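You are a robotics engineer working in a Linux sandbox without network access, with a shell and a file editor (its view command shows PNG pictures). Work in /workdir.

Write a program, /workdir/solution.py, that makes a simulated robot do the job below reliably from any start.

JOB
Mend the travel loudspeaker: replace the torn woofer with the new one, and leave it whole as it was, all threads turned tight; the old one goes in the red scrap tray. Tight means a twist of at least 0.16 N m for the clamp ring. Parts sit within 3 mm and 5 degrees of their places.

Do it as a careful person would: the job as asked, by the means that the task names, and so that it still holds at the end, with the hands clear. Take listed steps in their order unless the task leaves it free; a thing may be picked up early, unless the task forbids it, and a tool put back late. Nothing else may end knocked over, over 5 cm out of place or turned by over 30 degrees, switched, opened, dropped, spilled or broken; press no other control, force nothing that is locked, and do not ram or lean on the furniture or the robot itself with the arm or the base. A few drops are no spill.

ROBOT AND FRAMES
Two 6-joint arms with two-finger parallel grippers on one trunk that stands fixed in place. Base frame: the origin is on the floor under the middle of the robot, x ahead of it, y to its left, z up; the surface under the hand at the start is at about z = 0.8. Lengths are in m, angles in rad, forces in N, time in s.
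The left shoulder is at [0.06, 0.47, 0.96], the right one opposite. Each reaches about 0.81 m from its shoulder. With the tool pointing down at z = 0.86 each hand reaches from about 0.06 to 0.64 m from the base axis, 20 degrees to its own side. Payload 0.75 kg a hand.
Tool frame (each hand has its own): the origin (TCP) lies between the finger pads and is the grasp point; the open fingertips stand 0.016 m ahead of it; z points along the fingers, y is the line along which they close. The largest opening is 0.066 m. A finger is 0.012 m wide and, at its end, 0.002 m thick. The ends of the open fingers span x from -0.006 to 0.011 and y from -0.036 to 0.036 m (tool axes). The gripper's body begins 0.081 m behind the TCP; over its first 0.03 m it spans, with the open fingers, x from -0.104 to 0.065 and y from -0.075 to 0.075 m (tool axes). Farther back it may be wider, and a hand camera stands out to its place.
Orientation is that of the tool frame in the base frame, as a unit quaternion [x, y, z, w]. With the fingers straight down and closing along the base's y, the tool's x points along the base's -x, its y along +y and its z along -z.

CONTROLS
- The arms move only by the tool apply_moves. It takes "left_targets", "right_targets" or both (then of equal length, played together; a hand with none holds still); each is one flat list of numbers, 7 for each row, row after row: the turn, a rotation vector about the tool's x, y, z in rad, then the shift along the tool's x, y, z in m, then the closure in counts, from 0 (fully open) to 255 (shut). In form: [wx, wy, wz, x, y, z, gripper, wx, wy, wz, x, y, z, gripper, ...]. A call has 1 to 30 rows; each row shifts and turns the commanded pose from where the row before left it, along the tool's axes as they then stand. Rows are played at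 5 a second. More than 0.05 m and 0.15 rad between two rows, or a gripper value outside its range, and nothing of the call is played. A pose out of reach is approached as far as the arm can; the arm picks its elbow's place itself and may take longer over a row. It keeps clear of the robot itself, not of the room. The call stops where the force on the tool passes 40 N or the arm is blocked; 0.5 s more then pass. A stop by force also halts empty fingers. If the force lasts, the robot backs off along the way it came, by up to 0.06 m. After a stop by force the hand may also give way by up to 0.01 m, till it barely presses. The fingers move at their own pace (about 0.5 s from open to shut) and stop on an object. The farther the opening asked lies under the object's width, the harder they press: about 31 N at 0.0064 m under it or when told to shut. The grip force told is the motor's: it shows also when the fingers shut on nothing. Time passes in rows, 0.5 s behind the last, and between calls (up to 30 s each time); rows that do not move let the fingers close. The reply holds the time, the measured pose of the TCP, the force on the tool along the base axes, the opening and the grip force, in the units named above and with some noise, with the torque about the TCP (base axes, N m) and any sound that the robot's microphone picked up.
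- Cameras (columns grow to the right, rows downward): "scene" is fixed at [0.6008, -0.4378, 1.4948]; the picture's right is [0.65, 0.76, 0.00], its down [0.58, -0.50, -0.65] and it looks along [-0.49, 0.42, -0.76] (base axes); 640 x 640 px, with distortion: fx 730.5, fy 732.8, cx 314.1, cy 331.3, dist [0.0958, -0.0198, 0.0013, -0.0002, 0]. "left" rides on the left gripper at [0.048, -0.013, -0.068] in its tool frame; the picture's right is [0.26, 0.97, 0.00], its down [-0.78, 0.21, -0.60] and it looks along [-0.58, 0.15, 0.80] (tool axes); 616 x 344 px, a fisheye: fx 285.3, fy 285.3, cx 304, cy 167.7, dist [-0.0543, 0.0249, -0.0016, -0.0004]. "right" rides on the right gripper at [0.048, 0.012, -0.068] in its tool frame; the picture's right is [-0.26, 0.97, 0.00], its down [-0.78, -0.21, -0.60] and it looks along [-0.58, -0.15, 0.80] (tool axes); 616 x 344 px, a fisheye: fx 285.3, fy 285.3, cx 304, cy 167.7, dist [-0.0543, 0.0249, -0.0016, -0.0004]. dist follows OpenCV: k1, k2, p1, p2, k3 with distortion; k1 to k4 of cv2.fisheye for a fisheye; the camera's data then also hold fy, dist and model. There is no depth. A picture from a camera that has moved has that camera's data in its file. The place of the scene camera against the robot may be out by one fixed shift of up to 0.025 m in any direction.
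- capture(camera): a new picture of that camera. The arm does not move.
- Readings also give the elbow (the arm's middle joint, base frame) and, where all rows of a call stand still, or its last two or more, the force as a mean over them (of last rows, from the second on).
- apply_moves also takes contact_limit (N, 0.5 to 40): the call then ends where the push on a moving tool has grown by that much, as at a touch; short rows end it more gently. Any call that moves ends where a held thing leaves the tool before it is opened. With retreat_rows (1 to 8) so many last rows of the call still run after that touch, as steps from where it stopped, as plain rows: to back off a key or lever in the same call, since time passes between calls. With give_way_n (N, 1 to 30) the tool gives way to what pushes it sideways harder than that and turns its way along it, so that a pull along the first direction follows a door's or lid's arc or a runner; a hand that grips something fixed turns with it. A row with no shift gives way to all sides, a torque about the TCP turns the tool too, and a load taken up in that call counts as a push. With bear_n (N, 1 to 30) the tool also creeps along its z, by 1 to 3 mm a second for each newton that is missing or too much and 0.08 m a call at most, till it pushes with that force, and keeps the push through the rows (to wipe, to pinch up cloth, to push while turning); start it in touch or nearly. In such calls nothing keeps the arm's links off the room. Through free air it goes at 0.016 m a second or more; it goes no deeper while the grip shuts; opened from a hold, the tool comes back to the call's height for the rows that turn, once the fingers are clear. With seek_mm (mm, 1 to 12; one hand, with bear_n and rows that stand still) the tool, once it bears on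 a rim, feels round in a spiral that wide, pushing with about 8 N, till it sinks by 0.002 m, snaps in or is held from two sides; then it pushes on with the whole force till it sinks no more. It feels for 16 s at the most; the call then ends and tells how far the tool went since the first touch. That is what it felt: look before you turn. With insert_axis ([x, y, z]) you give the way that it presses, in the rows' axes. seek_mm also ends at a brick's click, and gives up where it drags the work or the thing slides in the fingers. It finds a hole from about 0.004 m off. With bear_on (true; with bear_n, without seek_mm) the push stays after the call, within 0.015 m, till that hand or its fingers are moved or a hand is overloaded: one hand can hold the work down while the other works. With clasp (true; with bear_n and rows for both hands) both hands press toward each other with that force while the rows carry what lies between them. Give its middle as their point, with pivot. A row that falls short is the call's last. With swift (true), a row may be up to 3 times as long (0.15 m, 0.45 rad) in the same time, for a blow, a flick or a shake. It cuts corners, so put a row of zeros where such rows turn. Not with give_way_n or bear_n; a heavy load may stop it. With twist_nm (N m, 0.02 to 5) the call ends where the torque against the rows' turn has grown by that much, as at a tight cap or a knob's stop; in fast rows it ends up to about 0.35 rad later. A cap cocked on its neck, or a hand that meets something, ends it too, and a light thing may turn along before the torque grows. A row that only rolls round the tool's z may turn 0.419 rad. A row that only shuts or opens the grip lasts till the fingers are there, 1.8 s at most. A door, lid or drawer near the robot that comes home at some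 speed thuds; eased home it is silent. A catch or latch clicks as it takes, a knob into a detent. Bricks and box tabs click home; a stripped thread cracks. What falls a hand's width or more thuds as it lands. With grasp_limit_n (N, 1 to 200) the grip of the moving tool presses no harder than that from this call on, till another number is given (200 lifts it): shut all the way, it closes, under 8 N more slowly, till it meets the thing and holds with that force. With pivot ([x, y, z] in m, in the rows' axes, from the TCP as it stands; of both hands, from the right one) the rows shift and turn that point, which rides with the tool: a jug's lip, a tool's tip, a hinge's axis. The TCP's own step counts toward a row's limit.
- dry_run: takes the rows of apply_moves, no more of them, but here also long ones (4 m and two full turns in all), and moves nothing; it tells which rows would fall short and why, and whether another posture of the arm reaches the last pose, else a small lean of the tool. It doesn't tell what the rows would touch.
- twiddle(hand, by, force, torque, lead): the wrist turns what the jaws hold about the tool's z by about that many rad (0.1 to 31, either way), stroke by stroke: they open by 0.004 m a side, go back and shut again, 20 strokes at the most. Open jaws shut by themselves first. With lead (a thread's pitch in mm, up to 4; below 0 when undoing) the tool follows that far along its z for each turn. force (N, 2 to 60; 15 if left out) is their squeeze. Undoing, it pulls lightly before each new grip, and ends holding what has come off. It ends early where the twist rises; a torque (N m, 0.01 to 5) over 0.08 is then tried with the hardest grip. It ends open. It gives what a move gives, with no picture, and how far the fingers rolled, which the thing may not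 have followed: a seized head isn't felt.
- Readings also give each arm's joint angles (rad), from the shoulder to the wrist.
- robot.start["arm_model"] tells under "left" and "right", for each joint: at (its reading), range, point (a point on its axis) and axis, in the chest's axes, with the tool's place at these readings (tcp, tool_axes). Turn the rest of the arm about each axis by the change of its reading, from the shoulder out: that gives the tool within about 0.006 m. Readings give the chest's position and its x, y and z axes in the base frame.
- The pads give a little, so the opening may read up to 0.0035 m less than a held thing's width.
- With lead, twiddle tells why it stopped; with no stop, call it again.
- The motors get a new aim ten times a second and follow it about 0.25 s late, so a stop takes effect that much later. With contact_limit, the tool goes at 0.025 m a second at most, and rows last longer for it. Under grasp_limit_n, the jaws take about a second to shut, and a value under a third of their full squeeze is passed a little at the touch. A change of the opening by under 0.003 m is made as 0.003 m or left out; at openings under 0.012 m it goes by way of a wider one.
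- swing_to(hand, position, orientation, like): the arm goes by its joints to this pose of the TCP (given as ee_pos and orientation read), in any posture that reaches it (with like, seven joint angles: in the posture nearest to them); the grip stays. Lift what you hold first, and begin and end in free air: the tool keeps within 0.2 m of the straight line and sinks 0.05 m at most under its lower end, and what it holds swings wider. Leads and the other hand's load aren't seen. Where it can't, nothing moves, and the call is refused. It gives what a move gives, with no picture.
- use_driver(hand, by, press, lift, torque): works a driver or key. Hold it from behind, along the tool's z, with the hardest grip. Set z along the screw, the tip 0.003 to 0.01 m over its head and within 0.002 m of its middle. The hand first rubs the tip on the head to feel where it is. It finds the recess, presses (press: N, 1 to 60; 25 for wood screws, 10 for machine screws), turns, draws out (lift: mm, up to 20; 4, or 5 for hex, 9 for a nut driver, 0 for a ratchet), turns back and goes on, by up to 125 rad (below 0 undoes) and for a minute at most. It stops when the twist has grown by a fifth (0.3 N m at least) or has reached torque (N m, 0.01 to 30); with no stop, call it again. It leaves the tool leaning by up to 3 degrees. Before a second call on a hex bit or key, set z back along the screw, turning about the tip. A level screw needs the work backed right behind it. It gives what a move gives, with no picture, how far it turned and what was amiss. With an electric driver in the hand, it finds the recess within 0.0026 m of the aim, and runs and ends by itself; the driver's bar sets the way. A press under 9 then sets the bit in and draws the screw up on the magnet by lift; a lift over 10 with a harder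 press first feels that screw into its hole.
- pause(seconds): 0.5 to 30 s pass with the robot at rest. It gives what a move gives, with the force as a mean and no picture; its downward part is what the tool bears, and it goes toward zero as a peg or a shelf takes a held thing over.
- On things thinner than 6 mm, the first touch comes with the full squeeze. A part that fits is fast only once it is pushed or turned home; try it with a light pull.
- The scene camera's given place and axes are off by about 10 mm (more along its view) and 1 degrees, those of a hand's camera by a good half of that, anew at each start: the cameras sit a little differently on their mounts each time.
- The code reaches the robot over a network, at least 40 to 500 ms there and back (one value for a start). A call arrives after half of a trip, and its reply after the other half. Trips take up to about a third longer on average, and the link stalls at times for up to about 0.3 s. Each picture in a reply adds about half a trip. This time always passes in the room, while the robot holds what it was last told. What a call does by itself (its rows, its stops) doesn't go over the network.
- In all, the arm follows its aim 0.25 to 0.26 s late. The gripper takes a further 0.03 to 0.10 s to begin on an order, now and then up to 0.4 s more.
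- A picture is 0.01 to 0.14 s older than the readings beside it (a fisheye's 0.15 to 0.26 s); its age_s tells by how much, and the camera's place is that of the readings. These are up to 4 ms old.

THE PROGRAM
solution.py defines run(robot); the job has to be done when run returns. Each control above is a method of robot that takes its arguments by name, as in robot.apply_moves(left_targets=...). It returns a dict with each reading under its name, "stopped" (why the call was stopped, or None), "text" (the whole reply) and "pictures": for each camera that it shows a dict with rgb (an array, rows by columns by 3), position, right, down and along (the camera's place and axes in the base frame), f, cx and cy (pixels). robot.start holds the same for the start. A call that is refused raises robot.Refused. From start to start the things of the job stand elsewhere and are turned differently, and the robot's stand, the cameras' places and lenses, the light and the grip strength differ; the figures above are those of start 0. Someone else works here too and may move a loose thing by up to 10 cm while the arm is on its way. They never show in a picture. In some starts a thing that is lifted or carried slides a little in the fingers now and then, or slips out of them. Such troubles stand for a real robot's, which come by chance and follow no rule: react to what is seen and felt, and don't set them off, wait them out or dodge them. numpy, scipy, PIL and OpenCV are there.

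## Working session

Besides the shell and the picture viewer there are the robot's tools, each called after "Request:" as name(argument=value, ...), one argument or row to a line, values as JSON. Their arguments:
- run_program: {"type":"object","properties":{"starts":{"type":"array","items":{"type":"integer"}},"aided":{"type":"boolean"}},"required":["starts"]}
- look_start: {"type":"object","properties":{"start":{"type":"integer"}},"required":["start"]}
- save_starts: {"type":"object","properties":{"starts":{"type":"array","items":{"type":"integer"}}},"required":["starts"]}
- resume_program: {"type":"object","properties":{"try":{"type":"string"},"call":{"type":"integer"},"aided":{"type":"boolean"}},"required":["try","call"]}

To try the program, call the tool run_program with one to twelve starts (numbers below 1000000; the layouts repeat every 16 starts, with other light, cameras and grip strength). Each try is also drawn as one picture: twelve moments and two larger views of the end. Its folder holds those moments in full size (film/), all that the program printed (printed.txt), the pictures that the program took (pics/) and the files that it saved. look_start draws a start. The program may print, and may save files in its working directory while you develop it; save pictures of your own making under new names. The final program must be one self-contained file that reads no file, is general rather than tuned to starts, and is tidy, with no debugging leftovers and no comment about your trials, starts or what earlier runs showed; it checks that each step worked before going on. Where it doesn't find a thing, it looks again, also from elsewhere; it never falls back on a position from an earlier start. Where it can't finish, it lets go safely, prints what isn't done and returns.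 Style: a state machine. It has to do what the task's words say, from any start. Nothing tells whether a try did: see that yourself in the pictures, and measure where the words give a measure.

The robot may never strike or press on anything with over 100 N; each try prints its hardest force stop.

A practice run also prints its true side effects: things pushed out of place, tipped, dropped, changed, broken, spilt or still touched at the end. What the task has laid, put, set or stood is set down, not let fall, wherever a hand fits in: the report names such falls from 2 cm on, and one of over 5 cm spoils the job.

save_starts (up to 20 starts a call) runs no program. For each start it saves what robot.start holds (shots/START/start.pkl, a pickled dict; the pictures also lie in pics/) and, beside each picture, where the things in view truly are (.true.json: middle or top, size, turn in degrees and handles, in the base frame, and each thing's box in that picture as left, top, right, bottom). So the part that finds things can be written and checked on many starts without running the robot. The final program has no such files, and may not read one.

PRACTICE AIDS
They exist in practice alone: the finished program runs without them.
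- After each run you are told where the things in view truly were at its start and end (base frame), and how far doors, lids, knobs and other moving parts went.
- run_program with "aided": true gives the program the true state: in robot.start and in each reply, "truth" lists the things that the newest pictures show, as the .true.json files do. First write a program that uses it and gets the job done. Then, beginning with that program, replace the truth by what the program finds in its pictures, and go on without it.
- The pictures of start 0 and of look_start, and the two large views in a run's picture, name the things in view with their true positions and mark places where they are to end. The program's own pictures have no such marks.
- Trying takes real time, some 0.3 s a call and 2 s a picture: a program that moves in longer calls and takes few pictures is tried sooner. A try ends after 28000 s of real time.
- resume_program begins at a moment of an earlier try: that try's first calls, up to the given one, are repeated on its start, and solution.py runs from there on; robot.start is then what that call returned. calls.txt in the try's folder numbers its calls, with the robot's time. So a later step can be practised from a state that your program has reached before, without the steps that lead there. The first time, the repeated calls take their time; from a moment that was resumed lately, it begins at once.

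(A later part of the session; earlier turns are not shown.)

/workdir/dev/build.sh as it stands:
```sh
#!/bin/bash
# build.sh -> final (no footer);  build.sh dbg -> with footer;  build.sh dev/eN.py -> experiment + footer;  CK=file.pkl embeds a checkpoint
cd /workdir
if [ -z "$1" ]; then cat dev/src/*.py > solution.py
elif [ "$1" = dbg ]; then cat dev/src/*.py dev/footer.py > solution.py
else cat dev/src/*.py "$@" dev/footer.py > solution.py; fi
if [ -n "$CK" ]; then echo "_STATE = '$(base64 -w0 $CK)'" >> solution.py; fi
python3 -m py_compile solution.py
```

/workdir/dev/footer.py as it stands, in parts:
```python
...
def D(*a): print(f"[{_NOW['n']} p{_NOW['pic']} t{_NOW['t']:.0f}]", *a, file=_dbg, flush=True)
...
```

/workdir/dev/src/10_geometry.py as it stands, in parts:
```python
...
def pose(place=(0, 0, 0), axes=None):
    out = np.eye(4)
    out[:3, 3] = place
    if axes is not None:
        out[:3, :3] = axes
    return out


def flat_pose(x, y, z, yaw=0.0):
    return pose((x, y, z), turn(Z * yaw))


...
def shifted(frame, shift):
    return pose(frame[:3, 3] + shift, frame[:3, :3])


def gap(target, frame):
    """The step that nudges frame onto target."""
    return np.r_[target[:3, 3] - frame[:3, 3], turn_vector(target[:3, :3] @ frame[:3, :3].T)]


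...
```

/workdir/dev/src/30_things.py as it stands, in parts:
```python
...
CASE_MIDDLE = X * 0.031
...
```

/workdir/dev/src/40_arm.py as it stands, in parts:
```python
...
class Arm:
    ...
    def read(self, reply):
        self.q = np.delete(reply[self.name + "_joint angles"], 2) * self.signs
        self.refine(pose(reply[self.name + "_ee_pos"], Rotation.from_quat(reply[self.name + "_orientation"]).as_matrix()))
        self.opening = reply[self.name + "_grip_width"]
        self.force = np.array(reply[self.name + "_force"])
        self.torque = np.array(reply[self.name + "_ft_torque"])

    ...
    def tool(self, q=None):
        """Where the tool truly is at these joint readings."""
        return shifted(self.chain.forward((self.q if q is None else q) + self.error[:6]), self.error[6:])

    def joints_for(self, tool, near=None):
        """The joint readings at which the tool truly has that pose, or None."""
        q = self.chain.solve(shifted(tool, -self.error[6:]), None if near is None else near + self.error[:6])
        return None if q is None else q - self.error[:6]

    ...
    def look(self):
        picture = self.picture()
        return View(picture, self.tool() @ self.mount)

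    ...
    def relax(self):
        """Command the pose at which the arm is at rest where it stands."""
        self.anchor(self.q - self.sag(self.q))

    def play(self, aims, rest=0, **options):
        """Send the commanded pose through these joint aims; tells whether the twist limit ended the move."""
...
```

```bash
cd /workdir; cat dev/src/70_repair.py
```

```text
# ---------------------------------------------------------------- planning

UPRIGHT_REACH = 0.568       # from the shoulder, with the fingers straight down
LEANING_REACH = 0.71
NEAREST_WORK = 0.25         # clear of the robot's trunk and of the bench's edge
LABEL_SPOTS = [np.array([x, 0.004, CASE_TOP]) for x in (0.043, 0.053)]


def plan_move(cell, part, source, targets):
    """The easiest stance for taking the part from which it can be brought to one of the targets, or None."""
    plans = []
    for hand in cell.hands:
        for lean in LEANS:
            for take in hand.grasps(part, source, [lean])[:5]:
                give = hand.placing(part, inverse(take.tool) @ source, targets, take.q)
                if give:
                    take.cost += give.cost
                    plans.append(take)
    return easiest(plans)


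def plan_pull(cell):
    """Stances for one hand round the grille and the other on the label, and the spot on the label."""
    plans = []
    grille = Solid(GRILLE, cell.case, (0, 0), GRILLE.radius, TABLE + GRILLE.seat)
    for puller in cell.hands:
        grips = puller.grasps(GRILLE, cell.seat(GRILLE), FULL_LEANS)
        for spot in LABEL_SPOTS:
            holds = puller.other.presses(apply(cell.case, spot), FULL_LEANS, cell.solids([SPEAKER]) + [grille])
            for grip in grips if holds else ():
                gaps = ball_gap(grip.balls, np.array([hold.balls for hold in holds]))
                costs = [0.5 * hold.cost for hold in holds] + 60 * np.maximum(0.022 - gaps, 0) + 20 * spot[0]
                if gaps[costs.argmin()] > 0.012:
                    plans.append((grip.cost + costs.min(), grip, holds[costs.argmin()], spot))
    return min(plans, key=lambda plan: plan[0])[1:] if plans else None


def overreach(cell, places):
    """By how much the arms would fall short of their work, were the case's axis at each of these places."""
    short = np.min([hand.stretch(places) for hand in cell.hands], axis=0) - UPRIGHT_REACH
    short = np.maximum(short, NEAREST_WORK - places[..., 0])
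    if cell.grille_seated():
        label = places + cell.case[:3, :3] @ LABEL_SPOTS[0]
        both = [np.maximum(hand.stretch(places), hand.other.stretch(label)) for hand in cell.hands]
        short = np.maximum(short, np.min(both, axis=0) - LEANING_REACH)
    return short


def plan_slide(cell, spare):
    """The least shift of the case over bare bench that brings it within reach."""
    shifts = grid(span(0.1, MAP_STEP), span(0.1, MAP_STEP), [0.0])
    shifts = shifts[overreach(cell, cell.case[:3, 3] + shifts) < -spare]
    rim = apply(cell.case, rounded_rim(*CASE_ENDS, CASE_HALF_WIDTH, CASE_CORNER)[0][::4])
    room = np.min([solid.distance(rim + shifts[:, None]) for solid in cell.solids([SPEAKER])], axis=(0, 2))
    return shifts[(np.linalg.norm(shifts, axis=1) + 5 * np.maximum(0.015 - room, 0)).argmin()]


# ---------------------------------------------------------------- the job

STROKE = 2.8                # the wrist rolls this far to either side in a stroke
RING_TURNS = 3.3            # the ring is free after so many turns
RING_TWIST = 0.21           # N m, beyond the friction of the wrist
SWEEP = grid([0.3, 0.5], [-0.3, -0.1, 0.1, 0.3], [TABLE])


class State(Enum):
    SEARCH = "find a thing"
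    CALIBRATE = "calibrate the arms"
    PUT_DOWN = "set down what a hand holds"
    SLIDE = "slide the speaker within reach"
    PULL_GRILLE = "pull the grille off"
    UNSCREW = "unscrew the clamp ring"
    SCRAP = "put the torn woofer in the scrap tray"
    INSERT = "put the new woofer in"
    SEAT_RING = "set the clamp ring on its thread"
    TIGHTEN = "turn the clamp ring tight"
    FIT_GRILLE = "set the grille on"
    PRESS_GRILLE = "press the grille home"
    SLIDE_BACK = "slide the speaker back"
    CHECK = "check the work"
    DONE = "done"


class Repair:
    """The state machine. Each state does one step and checks it; the next state follows from where the things are."""

    def __init__(self, robot):
        self.robot = robot
        self.cell = Cell(robot)
        self.hands = self.cell.hands
        self.done = set()
        self.home = None
        self.spare = 0.0
        self.turned = 0.0
        self.ring_press = 10.0      # N; keeps the case from turning with the ring

    def next_state(self):
        cell, where = self.cell, self.cell.where
        torn_in = where[TORN] is Place.CASE
        rules = [(State.PUT_DOWN, any(hand.part for hand in self.hands)),
                 (State.SEARCH, where[SPEAKER] is Place.UNKNOWN),
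                 (State.CALIBRATE, State.CALIBRATE not in self.done),
                 (State.SEARCH, Place.UNKNOWN in where.values()),
                 (State.SLIDE, State.PRESS_GRILLE not in self.done and cell.case is not None
                  and overreach(cell, cell.case[:3, 3]) > 0.008 - self.spare),
                 (State.PULL_GRILLE, torn_in and where[GRILLE] is Place.CASE),
                 (State.UNSCREW, torn_in and where[RING] is Place.CASE),
                 (State.SCRAP, where[TORN] is not Place.TRAY),
                 (State.INSERT, State.INSERT not in self.done),
                 (State.SEAT_RING, State.SEAT_RING not in self.done),
                 (State.TIGHTEN, State.TIGHTEN not in self.done),
                 (State.FIT_GRILLE, State.FIT_GRILLE not in self.done),
                 (State.PRESS_GRILLE, State.PRESS_GRILLE not in self.done),
                 (State.SLIDE_BACK, self.home is not None and apart(self.home[:3, 3], cell.case[:3, 3]) > 0.03),
                 (State.CHECK, State.CHECK not in self.done)]
        return next((state for state, due in rules if due), State.DONE)

    def run(self):
        visits = Counter()
        for hand in self.hands:
            hand.relax()
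        while (state := self.next_state()) is not State.DONE:
            visits[state] += 1
            if visits[state] > 10:
                print(f"Not finished: could not {state.value}.")
                return
            self.step(state)
        print("The loudspeaker is mended.")

    def step(self, state):
        try:
            getattr(self, state.name.lower())()
        except (Trouble, self.robot.Refused) as trouble:
            print(f"{state.value}: {trouble}")
            self.recover()

    def recover(self):
        """Bring both hands clear, keeping only what they carry."""
        for hand in self.hands:
            try:
                hand.relax()
                if hand.part and not hand.holds(hand.part):
                    part = hand.part
                    hand.let_go()
                    self.cell.where[part] = Place.UNKNOWN
                elif not hand.part and hand.opening > 0.01:
                    hand.set_opening(WIDEST)
                if lift_needed(hand.balls(hand.q), self.cell.solids(), TABLE + 0.02, 0.008):
                    hand.rise()
                if not hand.part:
                    hand.set_opening(WIDEST)
            except (Trouble, self.robot.Refused) as trouble:
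                print(f"while drawing back: {trouble}")
        self.cell.case_may_have_moved(0.01)

    def nearest(self, point):
        return min(self.hands, key=lambda hand: hand.stretch(point))

    # ------------------------------------------------ finding things

    def search_views(self, part):
        last = self.cell.frame_of(part)
        if last is None:
            yield self.cell.scene()
        elif self.nearest(last[:3, 3]).go_to_view(last[:3, 3], 0.24):
            yield self.nearest(last[:3, 3]).look()
        for hand in self.hands:
            hand.park()
        yield self.cell.scene()
        for point in SWEEP:
            if self.nearest(point).go_to_view(point, 0.28):
                yield self.nearest(point).look()

    def search(self):
        part = next(part for part, place in self.cell.where.items() if place is Place.UNKNOWN)
        for view in self.search_views(part):
            found = [find_case(view)] if part is SPEAKER else spot_part(view, part, TABLE + part.height)
            for seen in filter(None, found):
                self.cell.note(part, seen.frame)
                return
        raise Trouble(f"the {part.name} is nowhere to be seen")

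    def calibrate(self):
        """Each hand finds its camera's place from its fingers, and its reading errors from views of the case."""
        cell = self.cell
        for hand in self.hands:
            pictures, postures = [self.robot.start["pictures"][hand.name]], []
            for distance in (0.22, 0.19, 0.17, 0.2, 0.24, 0.18):
                if not hand.go_to_view(apply(cell.case, CASE_MIDDLE + Z * CASE_TOP), distance, postures):
                    break
                postures.append(hand.q.copy())
                pictures.append(hand.picture())
                mount = find_mount(pictures, hand.stated_mount, hand.opening)
                if mount is not None:
                    hand.mount = mount
                    view = View(pictures[-1], hand.tool() @ hand.mount)
                    cell.sight_case(hand, view, 0.02 if hand.sightings else 0.045)
                    cell.map_bench(view)
                    cell.notice(view)
                if hand.sightings >= 3:
                    break
        if not all(hand.sightings for hand in self.hands):
            raise Trouble("a hand has not seen both its fingers and the case")
        self.home = cell.case
        self.done.add(State.CALIBRATE)

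    # ------------------------------------------------ moving things

    def put_down(self):
        for hand in self.hands:
            if hand.part:
                hand.other.park()
                hand.put_down([hand])

    def fetch(self, part, targets):
        """Pick the part up for these targets; where no hand reaches both ends, it is handed over by way of the bench."""
        cell = self.cell
        stance = plan_move(cell, part, cell.frame_of(part), targets)
        if stance is None:
            stance = easiest(grasp for hand in self.hands for grasp in hand.grasps(part, cell.frame_of(part), LEANS))
            if stance is None:
                raise Trouble(f"the {part.name} is out of reach")
            stance.hand.pick(part, stance)
            stance.hand.put_down(self.hands, lambda spot: plan_move(cell, part, spot, targets))
            return self.fetch(part, targets)
        stance.hand.pick(part, stance)
        return stance.hand

    def aim_at_case(self, hand, targets, height):
        """Bring the held part that much over its seat, by sight; returns the seat's pose."""
        yaw = yaw_of(hand.bring_over(targets, height + 0.008))
        seat = self.cell.seat(hand.part)
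        for reach in (0.03, 0.012):
            known, seat = seat, hand.sight_case(reach)[0] @ pose(Z * hand.part.seat)
            if apart(known[:3, 3], seat[:3, 3]) > reach:
                raise Trouble("the speaker has moved")
            seat = flat_pose(*seat[:3, 3], yaw)
            hand.settle(hand.holding_at(seat, height), 0.0012, 0.002)
        return seat

    def drag_case(self, shift):
        cell, part = self.cell, self.cell.outermost()
        stance = easiest(grasp for hand in self.hands for grasp in hand.grasps(part, cell.frame_of(part), LEANS)
                         if posture_ok(hand.joints_for(shifted(grasp.tool, shift))))
        if stance is None:
            raise Trouble("no hand can slide the speaker")
        hand, goal = stance.hand, cell.case[:3, 3] + shift
        hand.other.park()
        hand.reach_for(part, stance)
        hand.clasp(part)
        held = inverse(hand.tool()) @ cell.case
        try:
            hand.move(shifted(hand.tool(), (goal - cell.case[:3, 3]) * (1 + 0.003 / np.linalg.norm(shift))), 0.005, rest=1)
        finally:
            cell.note(SPEAKER, hand.tool() @ held)
        hand.release()
        hand.rise()
        hand.sight_case()

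    def slide(self):
        self.drag_case(plan_slide(self.cell, self.spare))

    def slide_back(self):
        shift = self.home[:3, 3] - self.cell.case[:3, 3]
        self.drag_case(shift)

    # ------------------------------------------------ taking the speaker apart

    def pull_grille(self):
        cell = self.cell
        plan = plan_pull(cell)
        if plan is None:
            self.spare += 0.015
            raise Trouble("the hands can't both reach the speaker")
        grip, hold, spot = plan
        puller, holder = grip.hand, hold.hand
        puller.park()
        known, axes = cell.case, hold.tool[:3, :3]
        holder.hover(hold.tool, 0.04)
        case, _ = holder.sight_case(0.03)
        if apart(case[:3, 3], known[:3, 3]) > 0.01:
            raise Trouble("the speaker has moved")
        holder.set_opening(0.0)
        holder.touch(placed(apply(case, spot), axes, lowest_corner(axes)))
        holder.push(-Z * 22)
        frame = puller.reach_for(GRILLE, grip)
        puller.clasp(GRILLE)
        start, puller.heard = puller.tool(), ""
        for force in range(8, 36, 4):
            puller.push(Z * force, frame[:3, 3])
            if "pop" in puller.heard or puller.tool()[2, 3] > start[2, 3] + 0.012:
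                break
        if "pop" not in puller.heard:
            raise Trouble("the grille has not come off")
        puller.take_up(GRILLE, inverse(start) @ frame)
        puller.move(shifted(start, Z * 0.032), 0.005, rest=1)
        holder.rise()
        holder.park()
        holder.set_opening(WIDEST)
        puller.sight_case()
        puller.put_down([puller, self.nearest(cell.case[:3, 3])])

    def grip_ring(self, worker, roll):
        """Take the ring squarely from above, with the wrist at that roll, and bear down on it; returns its pose."""
        cell = self.cell
        if worker.holds(RING):
            worker.release()
            worker.rise(RING.grip + 0.01)
            worker.roll_to(roll)
            cell.case_may_have_moved(0.003)
        else:
            worker.other.park()
            self.over_ring(worker, roll, 0.025)
        for _ in range(3):
            ring = worker.sight(RING, 0.03)
            grasp = grasp_pose(RING, ring[:3, 3], hand_axes(heading_of(worker.tool()), 0), 0.0)
            if apart(grasp[:3, 3], worker.tool()[:3, 3]) < 0.008:
                worker.move(shifted(grasp, Z * (RING.grip + 0.006)), rest=1)
                worker.settle(grasp)
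                worker.clasp(RING)
                worker.push(-Z * self.ring_press)
                return worker.sight(RING, 0.012)
            if overreach(cell, cell.case[:3, 3]) > 0.008:
                break
            self.over_ring(worker, roll, 0.015)
        raise Trouble("the speaker has moved")

    def over_ring(self, worker, roll, height):
        top = self.cell.seat(RING)[:3, 3] + Z * (RING.grip + height)
        q = worker.joints_for(grasp_pose(RING, top, hand_axes(0, 0), 0.0))
        worker.travel(None if q is None else np.r_[q[:5], roll])

    def unscrew(self):
        cell = self.cell
        worker = self.nearest(cell.case[:3, 3])
        while self.turned < 2 * np.pi * (RING_TURNS + 2):
            ring = self.grip_ring(worker, STROKE)
            stroke = np.clip(2 * np.pi * RING_TURNS - self.turned, 2.2, 2 * STROKE)
            if self.turned < 0.3:
                before = yaw_of(cell.case)
                worker.screw(ring[:3, 3], -0.45, 0.04)
                cell.case_may_have_moved(0.03)
                case, _ = worker.sight_case(0.03)
                self.turned += 0.45 + wrap(before - yaw_of(case))
                stroke -= 0.45
                if self.turned < 0.3:
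                    self.press_harder()
                    raise Trouble("the case turns with the ring")
            worker.screw(ring[:3, 3], -stroke)
            self.turned += stroke
            if self.turned > 2 * np.pi * RING_TURNS - 0.1 and self.lift_ring(worker):
                worker.put_down([worker])
                return
        raise Trouble("the ring does not come free")

    def lift_ring(self, worker):
        """Lift the ring off its thread; if the case comes along, set it back."""
        ring, start = worker.sight(RING, 0.012), worker.tool()
        worker.move(shifted(start, Z * 0.012), 0.002, rest=1)
        ring = worker.tool() @ inverse(start) @ ring
        seen = self.cell.measure_case(worker.look(), 0.012, [(ring, RING.radius + 0.002, -RING.height, 0.0)])
        if not seen or (inverse(seen.frame) @ ring)[2, 3] < RING.seat + THREAD_LENGTH + 0.004:
            worker.move(start, 0.002, rest=1)
            return False
        worker.take_up(RING, inverse(worker.tool()) @ ring)
        worker.rise(0.018)
        worker.sight_case()
        return True

    def scrap(self):
        cell = self.cell
        floor = pose(Z * (TRAY_FLOOR + TORN.height - TRAY.height))
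        hand = self.fetch(TORN, turns_of(cell.frames[TRAY] @ floor))
        for _ in range(3):
            known = cell.frames[TRAY]
            yaw = yaw_of(hand.bring_over(turns_of(known @ floor), 0.035))
            view = hand.look()
            hand.check_load(view)
            tray = hand.sight(TRAY, 0.03, view)
            if apart(tray[:3, 3], known[:3, 3]) < 0.015:
                hand.lower(flat_pose(*(tray @ floor)[:3, 3], yaw))
                hand.let_go()
                hand.rise()
                hand.sight(TORN, 0.015)
                return
        raise Trouble("the tray keeps moving")

    # ------------------------------------------------ putting it together

    def check_seat(self, hand, part, low, high, offset, tilt):
        """Measure the part against the case: its height over its seat and its offset (m), and its tilt (degrees)."""
        case, view = hand.sight_case()
        seat = case @ pose(Z * part.seat)
        seen = see_part(view, part, shifted(seat, Z * (low + high) / 2), 0.01, 0.003, 5)
        if not seen:
            self.cell.lose(part)
        miss = inverse(seat) @ seen.frame
        if not (low < miss[2, 3] < high and np.hypot(*miss[:2, 3]) < offset and tilt_of(miss) < np.radians(tilt)):
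            raise Trouble(f"the {part.name} does not sit right")

    def insert(self):
        targets = turns_of(self.cell.seat(NEW))
        hand = self.fetch(NEW, targets)
        hand.lower(self.aim_at_case(hand, targets, 0.023), 0.0007)
        hand.let_go()
        self.cell.where[NEW] = Place.CASE
        hand.rise(0.015)
        self.check_seat(hand, NEW, -0.003, 0.0025, 0.003, 7)
        self.done.add(State.INSERT)

    def seat_ring(self):
        """The ring is let go just over the neck, so that it finds the start of the thread by itself."""
        targets = turns_of(self.cell.seat(RING))
        hand = self.fetch(RING, targets)
        seat = self.aim_at_case(hand, targets, THREAD_LENGTH + 0.02)
        hand.settle(hand.holding_at(seat, THREAD_LENGTH + 0.009), 0.0006, 0.0015)
        hand.set_opening(WIDEST)
        hand.part, self.cell.where[RING] = None, Place.CASE
        hand.rise(0.008)
        self.cell.case_may_have_moved(0.003)
        self.check_seat(hand, RING, -0.001, THREAD_LENGTH + 0.002, 0.002, 5)
        self.done.add(State.SEAT_RING)

    def tighten(self):
        worker = self.nearest(self.cell.case[:3, 3])
        friction = worker.roll_friction()
        for _ in range(7):
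            ring = self.grip_ring(worker, -STROKE)
            if worker.screw(ring[:3, 3], 2 * STROKE, twist_nm=0.12) and self.try_twist(worker, friction):
                worker.release()
                worker.rise(0.02)
                self.check_seat(worker, RING, -0.002, 0.0018, 0.002, 5)
                self.done.add(State.TIGHTEN)
                return
        self.done.discard(State.SEAT_RING)
        raise Trouble("the ring has not taken the thread")

    def try_twist(self, worker, friction):
        """Turn the ring on in small steps; tells whether it takes the full twist at several of them."""
        ring, firm = self.grip_ring(worker, 0.0), 0
        for _ in range(16):
            worker.screw(ring[:3, 3], 0.045)
            firm += worker.torque[2] - friction > RING_TWIST
            if firm == 4:
                return True
        self.press_harder()
        return False

    def press_harder(self):
        self.ring_press = min(self.ring_press + 3, 18)

    def fit_grille(self):
        targets = turns_of(self.cell.seat(GRILLE), 6)
        hand = self.fetch(GRILLE, targets)
        hand.lower(self.aim_at_case(hand, targets, 0.025) @ pose(Z * 0.004), 0.0008)
        hand.let_go()
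        self.cell.where[GRILLE] = Place.CASE
        hand.rise()
        self.check_seat(hand, GRILLE, -0.002, 0.012, 0.003, 8)
        self.done.add(State.FIT_GRILLE)

    def press_grille(self):
        cell = self.cell
        top = cell.seat(GRILLE)[:3, 3]
        stance = easiest(press for hand in self.hands for press in hand.presses(top, LEANS, cell.solids([SPEAKER])))
        if stance is None:
            raise Trouble("the grille is out of reach")
        hand, axes = stance.hand, stance.tool[:3, :3]
        hand.other.park()
        hand.hover(stance.tool, 0.03)
        top = hand.sight(GRILLE, 0.03)[:3, 3]
        hand.set_opening(0.0)
        hand.touch(placed(top, axes, TIP))
        hand.heard = ""
        for force in range(12, 40, 4):
            hand.push(-Z * force, top)
            if "snap" in hand.heard:
                break
        hand.rise()
        hand.set_opening(WIDEST)
        self.check_seat(hand, GRILLE, -0.0012, 0.0012, 0.002, 3)
        self.done.add(State.PRESS_GRILLE)

    def check(self):
        """A last look at the tray, since others work here too; then the hands go clear."""
        cell = self.cell
        hand = self.nearest(cell.frames[TRAY][:3, 3])
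        if hand.go_to_view(cell.frames[TRAY][:3, 3], 0.2):
            view = hand.look()
            hand.sight(TRAY, 0.03, view)
            hand.sight(TORN, 0.03, view)
        for hand in self.hands:
            hand.park()
        if cell.where[TORN] is Place.TRAY:
            self.done.add(State.CHECK)


def run(robot):
    Repair(robot).run()
```

```bash
cd /workdir; cat dev/footer.py; cat dev/ed.py dev/ev.sh dev/pic.py dev/calls.py; cat dev/lab.py
```

```text
# ---- development logging only
import pickle as _pickle, time as _time, traceback as _tb
np.set_printoptions(precision=1, suppress=True, linewidth=220)
_U = np.array([1e3, 1e3, 1e3, 57.3, 57.3, 57.3])
_dbg = open('dbg.txt', 'w'); _LOG = []; _NOW = {'truth': {}, 'n': 0, 'pic': 0, 't': 0}
def D(*a): print(f"[{_NOW['n']} p{_NOW['pic']} t{_NOW['t']:.0f}]", *a, file=_dbg, flush=True)
def TR():
    T = _NOW['truth']
    return ' | '.join(f"{n.split()[-1 if n[0] in 'trc' and 'woofer' not in n else 0]} {np.round(np.array(T[n]['centre']) * 1e3).astype(int)} y{T[n]['yaw']:.0f} t{T[n]['tilt']}" for n in ('travel loudspeaker', 'round grille', 'clamp ring', 'torn woofer', 'new woofer') if n in T)
class _Proxy:
    def __init__(s, r): s.r = r; s.start = r.start; s.Refused = r.Refused; s.note(r.start)
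    def note(s, rep):
        if rep.get('truth'): _NOW['truth'] = {t['name']: t for t in rep['truth'] if 'centre' in t}
    def __getattr__(s, m):
        def call(**k):
            rep = getattr(s.r, m)(**k); _NOW['n'] += 1; s.note(rep); _NOW['t'] = rep.get('t', _NOW['t'])
            if m == 'capture': _NOW['pic'] += 1
            small = {a: b for a, b in rep.items() if a != 'pictures'}
            small['pictures'] = {c: {a: b for a, b in p.items() if a != 'rgb'} for c, p in rep.get('pictures', {}).items()}
            _LOG.append((m, k, small))
            odd = [l for l in rep['text'].split('\n') if not l.startswith(('left_', 'right_', 'chest', 't:', 'taken')) and 'joints allow' not in l]
            odd = [l for l in odd if not l.startswith('stops so far')]
            if odd: D('  >>', m, odd)
            return rep
        return call
_VIEWS = []
_look = Arm.look
def _look2(s):
    v = _look(s); _VIEWS.append((_NOW['pic'], s.name, v.frame, s.tool(), s.opening, _NOW['truth'])); return v
Arm.look = _look2
_learn = Cell.learn
def _learn2(s, arm, seen):
    m = gap(seen.frame, s.case); r = _learn(s, arm, seen)
    D('learn', arm.name, seen.support, round(seen.share, 2), 'miss', m * _U, 'rest', gap(r, s.case) * _U, 'case', s.case[:2, 3] * 1e3, round(np.degrees(yaw_of(s.case)), 1), 'err', np.degrees(arm.error[:6]), arm.error[6:] * 1e3); return r
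Cell.learn = _learn2
_settle = Arm.settle
def _settle2(s, tool, *a, **k):
    n = _NOW['n']
    try: _settle(s, tool, *a, **k)
    finally: D('settle', s.name, _NOW['n'] - n, gap(s.tool(), tool) * _U)
Arm.settle = _settle2
class _P(_pickle.Pickler):
    def persistent_id(s, o):
        if isinstance(o, _Proxy): return 'robot'
        if isinstance(o, type) and globals().get(o.__name__) is o and o.__module__ == __name__: return o.__name__
class _UP(_pickle.Unpickler):
    def persistent_load(s, k): return s.robot if k == 'robot' else globals()[k]
def CK(obj, name):
    with open(f"ck_{_NOW['n']:04d}_{name}.pkl", 'wb') as f: _P(f).dump((obj, dict(_NOW)))
def LOAD(robot):
    import base64, io
    u = _UP(io.BytesIO(base64.b64decode(_STATE))); u.robot = robot; obj, now = u.load(); _NOW.update(now); _NOW['pic'] = 0; return obj
_step = Repair.step
def _step2(s, state):
    CK(s, state.name); D('=====', state.name, TR()); _step(s, state)
Repair.step = _step2
_print = print
def print(*a, **k):
    if 'file' not in k: D('PRINT', *a)
    _print(*a, **k)
_push = Arm.push
def _push2(s, force, *a, **k):
    h = s.heard; _push(s, force, *a, **k)
    if abs(force[2]) > 10.5 or force[2] > 0: D('push', s.name, force[2], 'F', s.force, 'z', round(s.tool()[2, 3] * 1e3, 1))
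Arm.push = _push2
_screw = Arm.screw
def _screw2(s, c, angle, *a, **k):
    r = _screw(s, c, angle, *a, **k); D('screw', round(angle, 2), 'Tz', s.torque[2], 'F', s.force[2], 'z', round(s.tool()[2, 3] * 1e3, 1), 'w', s.opening); return r
Arm.screw = _screw2
_fric = Arm.roll_friction
def _fric2(s):
    r = _fric(s); D('friction', r); return r
Arm.roll_friction = _fric2
def _run(robot):
    if '_STATE' not in globals(): return Repair(robot).run()
    r = LOAD(robot)
    if 'experiment' in globals(): return experiment(r)
    for h in r.hands: h.relax = lambda h=h: h.__dict__.pop('relax')
    r.run()
def run(robot):
    try: _run(_Proxy(robot)); D('===== END', TR())
    except Exception: D(_tb.format_exc()); raise
    finally: _pickle.dump((_LOG, _VIEWS), open('log.pkl', 'wb'))
def sub(f, a, b):
    f='/workdir/dev/src/'+f if '/' not in f else f
    s=open(f).read(); assert s.count(a)==1, (f,s.count(a),a); open(f,'w').write(s.replace(a,b))
def between(f, a, b, new):
    """replace from marker a up to (not including) marker b"""
    f='/workdir/dev/src/'+f if '/' not in f else f
    s=open(f).read(); assert s.count(a)==1,(f,s.count(a),a); i=s.index(a); j=len(s) if b is None else s.index(b,i+1); open(f,'w').write(s[:i]+new+s[j:])
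ARM,HANDS,REPAIR,CELL,THINGS,VISION,SPACE='40_arm.py','60_hands.py','70_repair.py','50_cell.py','30_things.py','20_vision.py','45_space.py'
#!/bin/bash
# ev.sh RUN_startN [pattern] : states, prints and notable events
grep -E "${2:-=====|PRINT|>>|Error|Traceback}" /workdir/runs/$1/dbg.txt | sed 's/  */ /g; s/\[ /[/g; s/ \]/]/g; s/; the commanded pose is now the measured one//; s/loudspeaker/spk/' | cut -c1-${W:-200}
# pic.py RUN p1 p2 ... : montage of hand pictures (by picture number), with the case fit drawn if -f
exec(open('/workdir/dev/lab.py').read())
args=[a for a in sys.argv[2:] if a[0]!='-']; V={v['pic']:v for v in load_run(sys.argv[1])}; ims=[]
for p in map(int,args):
    v=V[p]['view']; im=bgr(v)
    if '-f' in sys.argv:
        s=find_case(v) or fit_outline(v,search_case(v,true_case(V[p]['truth']),0.02,0.02,0.1),case_outline(),spread(.01,.005,2,6))
        if s:
            c=case_outline()(v,s.frame)[0]
            for u in v.pixels(apply(s.frame,c.points)): cv2.circle(im,tuple(np.round(u).astype(int).tolist()),1,(255,0,255),-1)
            for u in edge_matches(v,s.frame,c,2.5)[2]: cv2.circle(im,tuple(np.round(u).astype(int).tolist()),1,(0,255,0),-1)
            print(p,s.support,round(s.share,2))
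    cv2.putText(im,f'p{p}',(5,18),0,.6,(0,255,255),2); ims.append(im)
while len(ims)%2 and len(ims)>1: ims.append(0*ims[0])
cv2.imwrite('/tmp/m.png',np.vstack([np.hstack(ims[i:i+2]) for i in range(0,len(ims),2)]))
# calls.py RUN from to [arm]: compact per-call readings
import sys,pickle,glob,numpy as np
np.set_printoptions(precision=1,suppress=True,linewidth=220)
d=glob.glob(f'/workdir/runs/{sys.argv[1]}*')[0]; LOG,V=pickle.load(open(d+'/log.pkl','rb'))
first=int(open(d+'/dbg.txt').readline().split()[0][1:]); off=first if first>2 else 0
a,b=int(sys.argv[2]),int(sys.argv[3]); last={}
for i,(m,k,r) in enumerate(LOG,1+off):
    if not a<=i<=b: continue
    if m=='capture':
        T={t['name']:t for t in r.get('truth') or [] if 'centre' in t}
        s=' | '.join(f"{n.split()[-1 if 'woofer' not in n else 0][:5]} {np.round(np.array(T[n]['centre'])*1e3).astype(int)} y{T[n]['yaw']:.0f} t{T[n]['tilt']}" for n in ('travel loudspeaker','round grille','clamp ring','torn woofer','new woofer') if n in T and (last.get(n)!=(T[n]['centre'],T[n]['yaw'])))
        for n in T: last[n]=(T[n]['centre'],T[n]['yaw'])
        print(i,'look',k['camera'][0],' '.join(s.split())); continue
    arm=sys.argv[4] if len(sys.argv)>4 else k.get('hand') or ('left' if 'left_targets' in k else 'right')
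    rows=np.reshape(k.get(arm+'_targets',[]),(-1,7))
    o={x:y for x,y in k.items() if x in('twist_nm','grasp_limit_n')}
    s=f"{i} {m[:5]} {arm[0]} n{len(rows)} t{r['t']:.0f} p{np.array(r[arm+'_ee_pos'])*1e3} q5 {r[arm+'_joint angles'][6]:.2f} F{np.round(r[arm+'_force']).astype(int)} Tz{r[arm+'_ft_torque'][2]:.2f} w{r[arm+'_grip_width']*1e3:.1f} {o or ''} {(r['stopped'] or '')[:60]} {r.get('heard') or ''}"
    print(' '.join(s.split()))
# dev helpers for offline work: exec(open('dev/lab.py').read())
import pickle,glob,time,sys,json,os
for _f in sorted(glob.glob('/workdir/dev/src/*.py')): exec(compile(open(_f).read(),_f,'exec'))
sys.path.insert(0,'/workdir/dev')
from mont import mont
np.set_printoptions(precision=2,suppress=True,linewidth=200)
U=np.array([1e3,1e3,1e3,57.3,57.3,57.3])
def shot(s):
    st=pickle.load(open(f'/workdir/shots/{s}/start.pkl','rb'));d={}
    for c in ['scene','left','right']:
        for t in json.load(open(f'/workdir/shots/{s}/pics/000_{c}.true.json'))['things']: d.setdefault(t['name'],t)
    return st,d
def true_case(d):
    t=d['travel loudspeaker'];return flat_pose(*t['centre'][:2],.8,np.radians(t['yaw']))@pose(-CASE_MIDDLE)
def bgr(v): return np.ascontiguousarray(v.rgb[...,::-1].astype(np.uint8))
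def load_run(name):
    """views of a run: list of dict(view, arm, tool, opening, truth, file)"""
    d=glob.glob(f'/workdir/runs/{name}*')[0]
    LOG,V=pickle.load(open(d+'/log.pkl','rb'))
    caps=[(k['camera'],r['pictures'][k['camera']]) for m,k,r in LOG if m=='capture']
    files=sorted(glob.glob(d+'/pics/*.png'),key=lambda f:(int(os.path.basename(f).split('_')[0]),f))[-len(caps):]
    out=[]
    for pic,name,frame,tool,opening,truth in V:
        p=dict(caps[pic-1][1]);p['rgb']=cv2.imread(files[pic-1])[...,::-1]
        out.append(dict(view=View(p,frame),arm=name,tool=tool,opening=opening,truth=truth,file=os.path.basename(files[pic-1])[:-4],pic=pic))
    return out
def rectify(v,frame,half=0.032,res=0.0001,img=None):
    a=span(half,res);g=grid(a,a);P=apply(frame,np.c_[g[:,1],-g[:,0],0*g[:,0]]);px=v.pixels(P).reshape(len(a),len(a),2).astype(np.float32)
    return cv2.remap(bgr(v) if img is None else img,px[...,0],px[...,1],cv2.INTER_CUBIC)
def plot(series, w=1500, h=230, out='/tmp/m.png'):
    """series: list of (title, [(x, y, bgr), ...])"""
    ims=[]
    for title,sets in series:
        im=np.full((h,w,3),255,np.uint8); xs=np.concatenate([s[0] for s in sets]); ys=np.concatenate([s[1] for s in sets])
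        x0,x1=xs.min(),xs.max(); y0,y1=np.percentile(ys,[0.5,99.5]); y1+=1e-9
        fx=lambda x:(40+(np.asarray(x)-x0)/(x1-x0+1e-9)*(w-50)).astype(int); fy=lambda y:(h-15-(np.clip(y,y0,y1)-y0)/(y1-y0)*(h-25)).astype(int)
        st=10**np.floor(np.log10((y1-y0)/2))
        for v in np.arange(np.ceil(y0/st),y1/st)*st: cv2.line(im,(40,int(fy(v))),(w,int(fy(v))),(220,220,220)); cv2.putText(im,f'{v:g}',(0,int(fy(v))+4),0,.4,(0,0,0))
        st=10**np.floor(np.log10((x1-x0)/3))
        for v in np.arange(np.ceil(x0/st),x1/st)*st: cv2.putText(im,f'{v:g}',(int(fx(v))-8,h-2),0,.35,(0,0,0))
        for x,y,c in sets:
            for a,b in zip(fx(x),fy(y)): cv2.circle(im,(int(a),int(b)),2,c,-1)
        cv2.putText(im,title,(45,12),0,.5,(0,0,0)); ims.append(im)
    cv2.imwrite(out,np.vstack(ims))
```

```bash
cd /workdir; cat dev/e37.py; ls runs/043_start5 | head -30; ls runs/043_start5/pics | wc -l; python3 dev/calls.py 043_start5 178 197; cat runs/044_start5/dbg.txt | cut -c1-220
```

```text
def experiment(r):
    c = r.cell; P = c.right; P.read(r.robot.start); c.left.read(r.robot.start); P.closure = 255.0
    P.relax(); t0 = P.tool()
    def rep(tag): P.look(); D('RES', tag, P.opening, gap(P.tool(), t0)[:3] * 1e3, TR())
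    try:
        for d in ((6, 6, 4), (12, 12, 12), (20, -60, 12), (12, 12, 12), (20, -60, 12), (6, 6, 40), (-1.7, -1.8, 40), (-1.7, -1.8, 30), (-1.7, -1.8, 22), (-1.7, -1.8, 16), (-1.7, -1.8, 12), (-1.7, -1.8, 8), (-1.7, -1.8, 4), (-1.7, -1.8, 0)):
            P.settle(shifted(t0, np.array(d) * 1e-3), 0.0006, 0.0012); rep(d)
    except Trouble as t: rep(t)
calls.txt
ck_0002_SEARCH.pkl
ck_0003_CALIBRATE.pkl
ck_0017_SEARCH.pkl
ck_0018_PULL_GRILLE.pkl
ck_0053_UNSCREW.pkl
ck_0127_SEARCH.pkl
ck_0129_UNSCREW.pkl
ck_0155_SCRAP.pkl
ck_0176_INSERT.pkl
ck_0202_SEARCH.pkl
ck_0205_INSERT.pkl
ck_0213_SEARCH.pkl
ck_0242_SEARCH.pkl
ck_0271_SEARCH.pkl
ck_0300_SEARCH.pkl
ck_0329_SEARCH.pkl
ck_0358_SEARCH.pkl
dbg.txt
film
film.png
log.pkl
pics
printed.txt
solution.py
208
178 apply r n19 t365 p[ 241.1 -186.3 864.4] q5 0.74 F[0 0 0] Tz-0.04 w65.7
179 look r louds [327 -12 824] y-65 t0 | grill [397 62 810] y0 t0 | ring [247 -26 808] y106 t0 | torn [291 188 816] y-57 t0 | new [ 236 -193 812] y-7 t0
180 apply r n2 t367 p[ 238.6 -188.8 848.7] q5 0.74 F[0 0 2] Tz-0.02 w65.7
181 look r 
182 swing r n0 t368 p[ 238.4 -189. 848.4] q5 0.74 F[0 0 0] Tz0.02 w65.7
183 apply r n6 t370 p[ 238.3 -188.7 835.4] q5 0.74 F[0 0 2] Tz0.01 w65.7
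184 apply r n2 t372 p[ 237. -189.9 835.2] q5 0.74 F[ 0 -1 0] Tz-0.02 w65.7
185 apply r n1 t374 p[ 236.8 -189.4 835.3] q5 0.75 F[1 0 0] Tz0.01 w39.3 {'grasp_limit_n': 4}
186 apply r n2 t376 p[ 236.9 -189.4 835.4] q5 0.75 F[0 0 0] Tz-0.02 w38.5 {'grasp_limit_n': 200}
187 apply r n9 t378 p[ 237.5 -188.7 864.9] q5 0.75 F[ 0 0 -3] Tz-0.01 w38.5
188 look r new [ 237 -191 842] y-7 t0
189 apply r n17 t383 p[312.7 19.6 895.5] q5 0.39 F[-3 -5 -1] Tz0.00 w38.5
190 look r new [312 16 873] y19 t0
191 swing r n0 t385 p[312.8 20.7 895.8] q5 0.39 F[-2 -5 0] Tz-0.01 w38.5
192 apply r n4 t386 p[316.6 21.9 889.2] q5 0.38 F[0 1 1] Tz0.00 w38.5
193 apply r n2 t388 p[314.9 20.1 889.1] q5 0.38 F[ 0 0 -1] Tz-0.03 w0.0 stopped in row 2 (right hand): the held thing left the tool;
194 swing r n0 t389 p[316. 19.6 891.1] q5 0.38 F[-2 -4 -1] Tz0.02 w0.0
195 swing l n0 t390 p[ 348. 471.3 1046. ] q5 0.23 F[1 0 0] Tz-0.03 w66.0
196 apply l n1 t391 p[ 347.8 471. 1046. ] q5 0.23 F[1 1 1] Tz0.03 w66.0 {'grasp_limit_n': 200}
197 apply l n1 t392 p[ 347.8 470.9 1046.1] q5 0.23 F[0 1 0] Tz0.02 w66.0 {'grasp_limit_n': 200}
[179 p1 t390] RES wait 0.0385 [0.8 0.5 1. ] loudspeaker [327 -12 824] y-65 t0 | grille [397  62 810] y0 t0 | ring [247 -26 808] y106 t0 | torn [291 188 816] y-57 t0 | new [316  19 868] y19 t0
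[181 p2 t393] RES wait 0.0385 [1.  0.7 1.4] loudspeaker [327 -12 824] y-65 t0 | grille [397  62 810] y0 t0 | ring [247 -26 808] y106 t0 | torn [291 188 816] y-57 t0 | new [316  19 868] y18 t1
[183 p3 t396] RES wait 0.0385 [1.1 0.9 1.6] loudspeaker [327 -12 824] y-65 t0 | grille [397  62 810] y0 t0 | ring [247 -26 808] y106 t0 | torn [291 188 816] y-57 t0 | new [316  19 869] y18 t1
[185 p4 t400] RES wait 0.0385 [1.2 1.  1.8] loudspeaker [327 -12 824] y-65 t0 | grille [397  62 810] y0 t0 | ring [247 -26 808] y106 t0 | torn [291 188 816] y-57 t0 | new [317  19 869] y18 t1
[187 p4 t403]   >> apply_moves ['stopped in row 5 (right hand): the held thing left the tool; the commanded pose is now the measured one']
[188 p4 t404] settle right 3 [-1.3 -1.5 -3.4 -0.8  0.5  0. ]
[188 p4 t404] Traceback (most recent call last):
  File "solution.py", line 2061, in run
    try: _run(_Proxy(robot)); D('===== END', TR())
         ~~~~^^^^^^^^^^^^^^^
  File "solution.py", line 2057, in _run
    if 'experiment' in globals(): return experiment(r)
                                         ~~~~~~~~~~^^^
  File "solution.py", line 1978, in experiment
    P.settle(shifted(t0, np.r_[d, h * 1e3] * 1e-3), 0.0006, 0.0012); rep(h)
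    ~~~~~~~~^^^^^^^^^^^^^^^^^^^^^^^^^^^^^^^^^^^^^^^^^^^^^^^^^^^^^^^
  File "solution.py", line 2019, in _settle2
    try: _settle(s, tool, *a, **k)
         ~~~~~~~^^^^^^^^^^^^^^^^^^
  File "solution.py", line 865, in settle
    self.move(tool, step=0.004, rest=1)
    ~~~~~~~~~^^^^^^^^^^^^^^^^^^^^^^^^^^
  File "solution.py", line 860, in move
    self.follow(path, rest)
    ~~~~~~~~~~~^^^^^^^^^^^^
  File "solution.py", line 840, in follow
    self.play(aims, rest)
    ~~~~~~~~~^^^^^^^^^^^^
  File "solution.py", line 828, in play
    raise Trouble(f"the {self.name} arm was stopped: {reply['stopped'] or 'out of reach'}")
<run_path>.Trouble: the right arm was stopped: stopped in row 5 (right hand): the held thing left the tool; the commanded pose is now the measured one
```

```bash
cd /workdir
cat > dev/e38.py <<'E'
def experiment(r):
    c = r.cell; P = c.right; P.read(r.robot.start); c.left.read(r.robot.start); P.closure = 255.0
    P.relax(); t0 = P.tool()
    def rep(tag):
        P.look(); T = _NOW['truth']; s = T['travel loudspeaker']; w = T.get('new woofer')
        case = flat_pose(*s['centre'][:2], .8, np.radians(s['yaw'])) @ pose(-CASE_MIDDLE)
        D('RES', tag, P.opening, P.force, gap(P.tool(), t0)[:3] * 1e3, w and (np.array(w['centre']) - case[:3, 3]) * 1e3, w and (w['yaw'], w['tilt']), s['centre'], s['yaw'])
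    rep('start')
    q0, a0 = P.q.copy(), P.aim.copy()
    dq = P.joints_for(shifted(t0, np.array([-2.2, -3.0, 0]) * 1e-3), q0) - q0
    dq[1] = 0
    D('dq', dq * 1e3)
    try:
        for k in np.arange(1, 16) / 5:
            P.play([a0 + dq * k], rest=1); rep(round(k, 1))
    except Trouble as t: rep(t)
E
CK=runs/043_start5/ck_0176_INSERT.pkl dev/build.sh dev/e38.py
```

```text
(no output)
```

Request:
resume_program(
  try="043_start5",
  call=192,
  aided=true,
)

```text
start 5: the program ran to its end; ended at 413 s after 32 calls; force stops 0; side effects: ts woofer is still touched; picture: runs/047_start5/film.png
truly, at the start (base frame, m): travel loudspeaker middle [0.327, -0.013, 0.824], turned -65.0 degrees; new woofer middle [0.236, -0.193, 0.812], turned -7.0 degrees; clamp ring middle [0.314, 0.015, 0.851], turned -65.0 degrees; round grille middle [0.314, 0.015, 0.852], turned -65.0 degrees; torn woofer middle [0.314, 0.015, 0.843], turned -65.0 degrees; red scrap tray top [0.29, 0.19, 0.804], turned -87.0 degrees; scrap tray middle [0.29, 0.19, 0.812], turned -87.0 degrees; index card middle [0.54, 0.215, 0.801], turned 0.0 degrees; rubber stamp middle [0.645, 0.185, 0.833], turned -90.0 degrees; fault note middle [0.61, 0.07, 0.802], turned -82.0 degrees; ink pad middle [0.7, 0.245, 0.805], turned -90.0 degrees; bottom cover middle [0.601, -0.05, 0.802], turned -88.0 degrees
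truly, at the end (base frame, m): travel loudspeaker middle [0.323, -0.017, 0.824], turned -61.0 degrees; new woofer middle [0.308, 0.009, 0.844], turned 19.0 degrees; clamp ring middle [0.247, -0.026, 0.808], turned 106.0 degrees; round grille middle [0.397, 0.062, 0.81], turned 0.0 degrees; torn woofer middle [0.291, 0.188, 0.816], turned -57.0 degrees; red scrap tray top [0.29, 0.19, 0.804], turned -87.0 degrees; scrap tray middle [0.29, 0.19, 0.812], turned -87.0 degrees; bottom cover middle [0.601, -0.05, 0.802], turned -88.0 degrees; fault note middle [0.61, 0.07, 0.802], turned -82.0 degrees; index card middle [0.54, 0.215, 0.801], turned 0.0 degrees; rubber stamp middle [0.645, 0.185, 0.833], turned -90.0 degrees; board screw middle [0.564, -0.309, 0.805], turned -90.0 degrees; board screw middle [0.58, -0.313, 0.805], turned -10.0 degrees; screw tray middle [0.55, -0.355, 0.804], turned -90.0 degrees
```

```bash
cd /workdir; cut -c1-220 runs/047_start5/dbg.txt | sed 's/  */ /g'; python3 dev/calls.py 047_start5 177 215 | cut -c1-170
```

```text
[178 p1 t387] RES start 0.0385 [-2.5 -3.9 -1.8] [0.6 0.1 0.5] [ 2.1 1.9 67. ] (19.0, 0) [0.327, -0.012, 0.824] -65.0
[178 p1 t387] dq [ 2.5 0. 38.2 -2.2 -18.5 2.4]
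[180 p2 t389] RES 0.2 0.0385 [ 0.1 0.8 -0.2] [0.9 0.2 0.6] [ 2.1 1.9 67. ] (19.0, 0) [0.327, -0.012, 0.824] -65.0
[182 p3 t391] RES 0.4 0.0385 [1.4 3.4 0.6] [ 0.2 -0.7 -3.2] [ 2.1 0.9 64. ] (19.0, 0) [0.327, -0.012, 0.824] -65.0
[184 p4 t392] RES 0.6 0.0385 [ 1.9 3.1 -0.1] [ 0. -1.6 -5.8] [ 2.1 -0.1 61. ] (19.0, 0) [0.327, -0.012, 0.824] -65.0
[186 p5 t394] RES 0.8 0.0385 [-0.1 1.2 -0.1] [-0.2 -1.9 -6.2] [ 1.1 -0.1 61. ] (19.0, 0) [0.327, -0.012, 0.824] -65.0
[188 p6 t396] RES 1.0 0.0385 [1.1 2.4 0.6] [-0.8 -2.8 -8.1] [ 1.1 -1.1 59. ] (19.0, 1) [0.327, -0.012, 0.824] -65.0
[190 p7 t397] RES 1.2 0.0385 [3.3 5.1 0.2] [ -2. -4.2 -13.1] [-0.9 -2.1 54. ] (19.0, 1) [0.327, -0.012, 0.824] -65.0
[192 p8 t399] RES 1.4 0.0385 [2. 4.2 0.6] [ -2.1 -4.1 -13.2] [-0.9 -2.1 54. ] (19.0, 1) [0.327, -0.012, 0.824] -65.0
[194 p9 t400] RES 1.6 0.0385 [2.9 5. 0.8] [ -3.3 -4.7 -15.7] [-0.4 -1.9 51. ] (19.0, 1) [0.326, -0.013, 0.824] -64.0
[196 p10 t402] RES 1.8 0.0385 [0.5 1.5 0.1] [ -4.9 -6.4 -18.9] [-0.9 -1.6 48. ] (19.0, 1) [0.325, -0.015, 0.824] -63.0
[198 p11 t404] RES 2.0 0.0385 [1.8 5.6 1.9] [ -5.2 -6.1 -19.9] [-0.9 -1.6 47. ] (19.0, 1) [0.325, -0.015, 0.824] -63.0
[200 p12 t406] RES 2.2 0.0385 [-0.5 0.1 -1.7] [ -6.6 -7.6 -23.4] [ 0. -0.1 44. ] (19.0, 1) [0.324, -0.017, 0.824] -61.0
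[202 p13 t407] RES 2.4 0.0385 [3.7 6. 6.7] [ -6.7 -7.7 -23.4] [ 0. -0.1 44. ] (19.0, 1) [0.324, -0.017, 0.824] -61.0
[204 p14 t409] RES 2.6 0.0385 [1.8 1.6 0.5] [ -7.3 -8.3 -23.3] [-1. -1.1 44. ] (19.0, 1) [0.324, -0.017, 0.824] -61.0
[206 p15 t411] RES 2.8 0.0385 [3.6 5.8 7.8] [ -7.3 -8.3 -23.4] [-1. -1.1 44. ] (19.0, 1) [0.324, -0.017, 0.824] -61.0
[208 p16 t412] RES 3.0 0.0385 [4.5 8.9 8.1] [ -7.3 -8.5 -23.4] [ 0. -1.1 44. ] (19.0, 0) [0.323, -0.017, 0.824] -61.0
[208 p16 t412] ===== END loudspeaker [323 -17 824] y-61 t0 | grille [397 62 810] y0 t0 | ring [247 -26 808] y106 t0 | torn [291 188 816] y-57 t0 | new [308 9 844] y19 t0
179 swing r n0 t387 p[316.2 22. 889.9] q5 0.38 F[-2 -4 -2] Tz0.02 w38.5
180 look r louds [327 -12 824] y-65 t0 | grill [397 62 810] y0 t0 | ring [247 -26 808] y106 t0 | torn [291 188 816] y-57 t0 | new [316 18 867] y19 t0
181 apply r n2 t389 p[316.6 22.1 890.3] q5 0.38 F[0 1 0] Tz0.04 w38.5
182 look r 
183 apply r n2 t391 p[316.1 21.1 886.6] q5 0.38 F[1 3 1] Tz0.01 w38.5
184 look r new [316 17 864] y19 t0
185 apply r n2 t392 p[316.1 20.3 884.2] q5 0.38 F[2 3 0] Tz0.00 w38.5
186 look r new [316 16 861] y19 t0
187 apply r n2 t394 p[315.8 19.6 883.5] q5 0.38 F[0 1 0] Tz0.01 w38.5
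188 look r new [315 16 861] y19 t0
189 apply r n2 t396 p[315.2 19.1 881.9] q5 0.38 F[1 2 1] Tz0.00 w38.5
190 look r new [315 15 859] y19 t1
191 apply r n2 t397 p[313.7 17.4 876.8] q5 0.38 F[3 5 0] Tz0.00 w38.5
192 look r new [313 14 854] y19 t1
193 apply r n2 t399 p[313.6 17.4 876.7] q5 0.38 F[2 4 1] Tz-0.01 w38.5
194 look r 
195 apply r n2 t400 p[312.4 16.9 874.2] q5 0.38 F[3 5 1] Tz0.00 w38.5
196 look r louds [326 -13 824] y-64 t0 | new [312 13 851] y19 t1
197 apply r n2 t402 p[311.5 16. 870.9] q5 0.38 F[0 2 0] Tz-0.01 w38.5
198 look r louds [325 -15 824] y-63 t0 | new [310 11 848] y19 t1
199 apply r n2 t404 p[310.7 15.6 869.7] q5 0.38 F[2 6 2] Tz0.02 w38.5
200 look r new [310 11 847] y19 t1
201 apply r n2 t406 p[309.6 14.4 866.6] q5 0.39 F[ 0 0 -2] Tz0.04 w38.5
202 look r louds [324 -17 824] y-61 t0 | new [309 10 844] y19 t1
203 apply r n2 t407 p[309.3 14. 866.6] q5 0.39 F[4 6 7] Tz0.02 w38.5
204 look r 
205 apply r n2 t409 p[308.6 13.4 866.3] q5 0.39 F[2 2 0] Tz0.00 w38.5
206 look r new [308 9 844] y19 t1
207 apply r n2 t411 p[308.6 13.4 866.3] q5 0.39 F[4 6 8] Tz-0.01 w38.5
208 look r 
209 apply r n2 t412 p[308.5 13.2 866.3] q5 0.39 F[4 9 8] Tz0.01 w38.5
210 look r louds [323 -17 824] y-61 t0
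```

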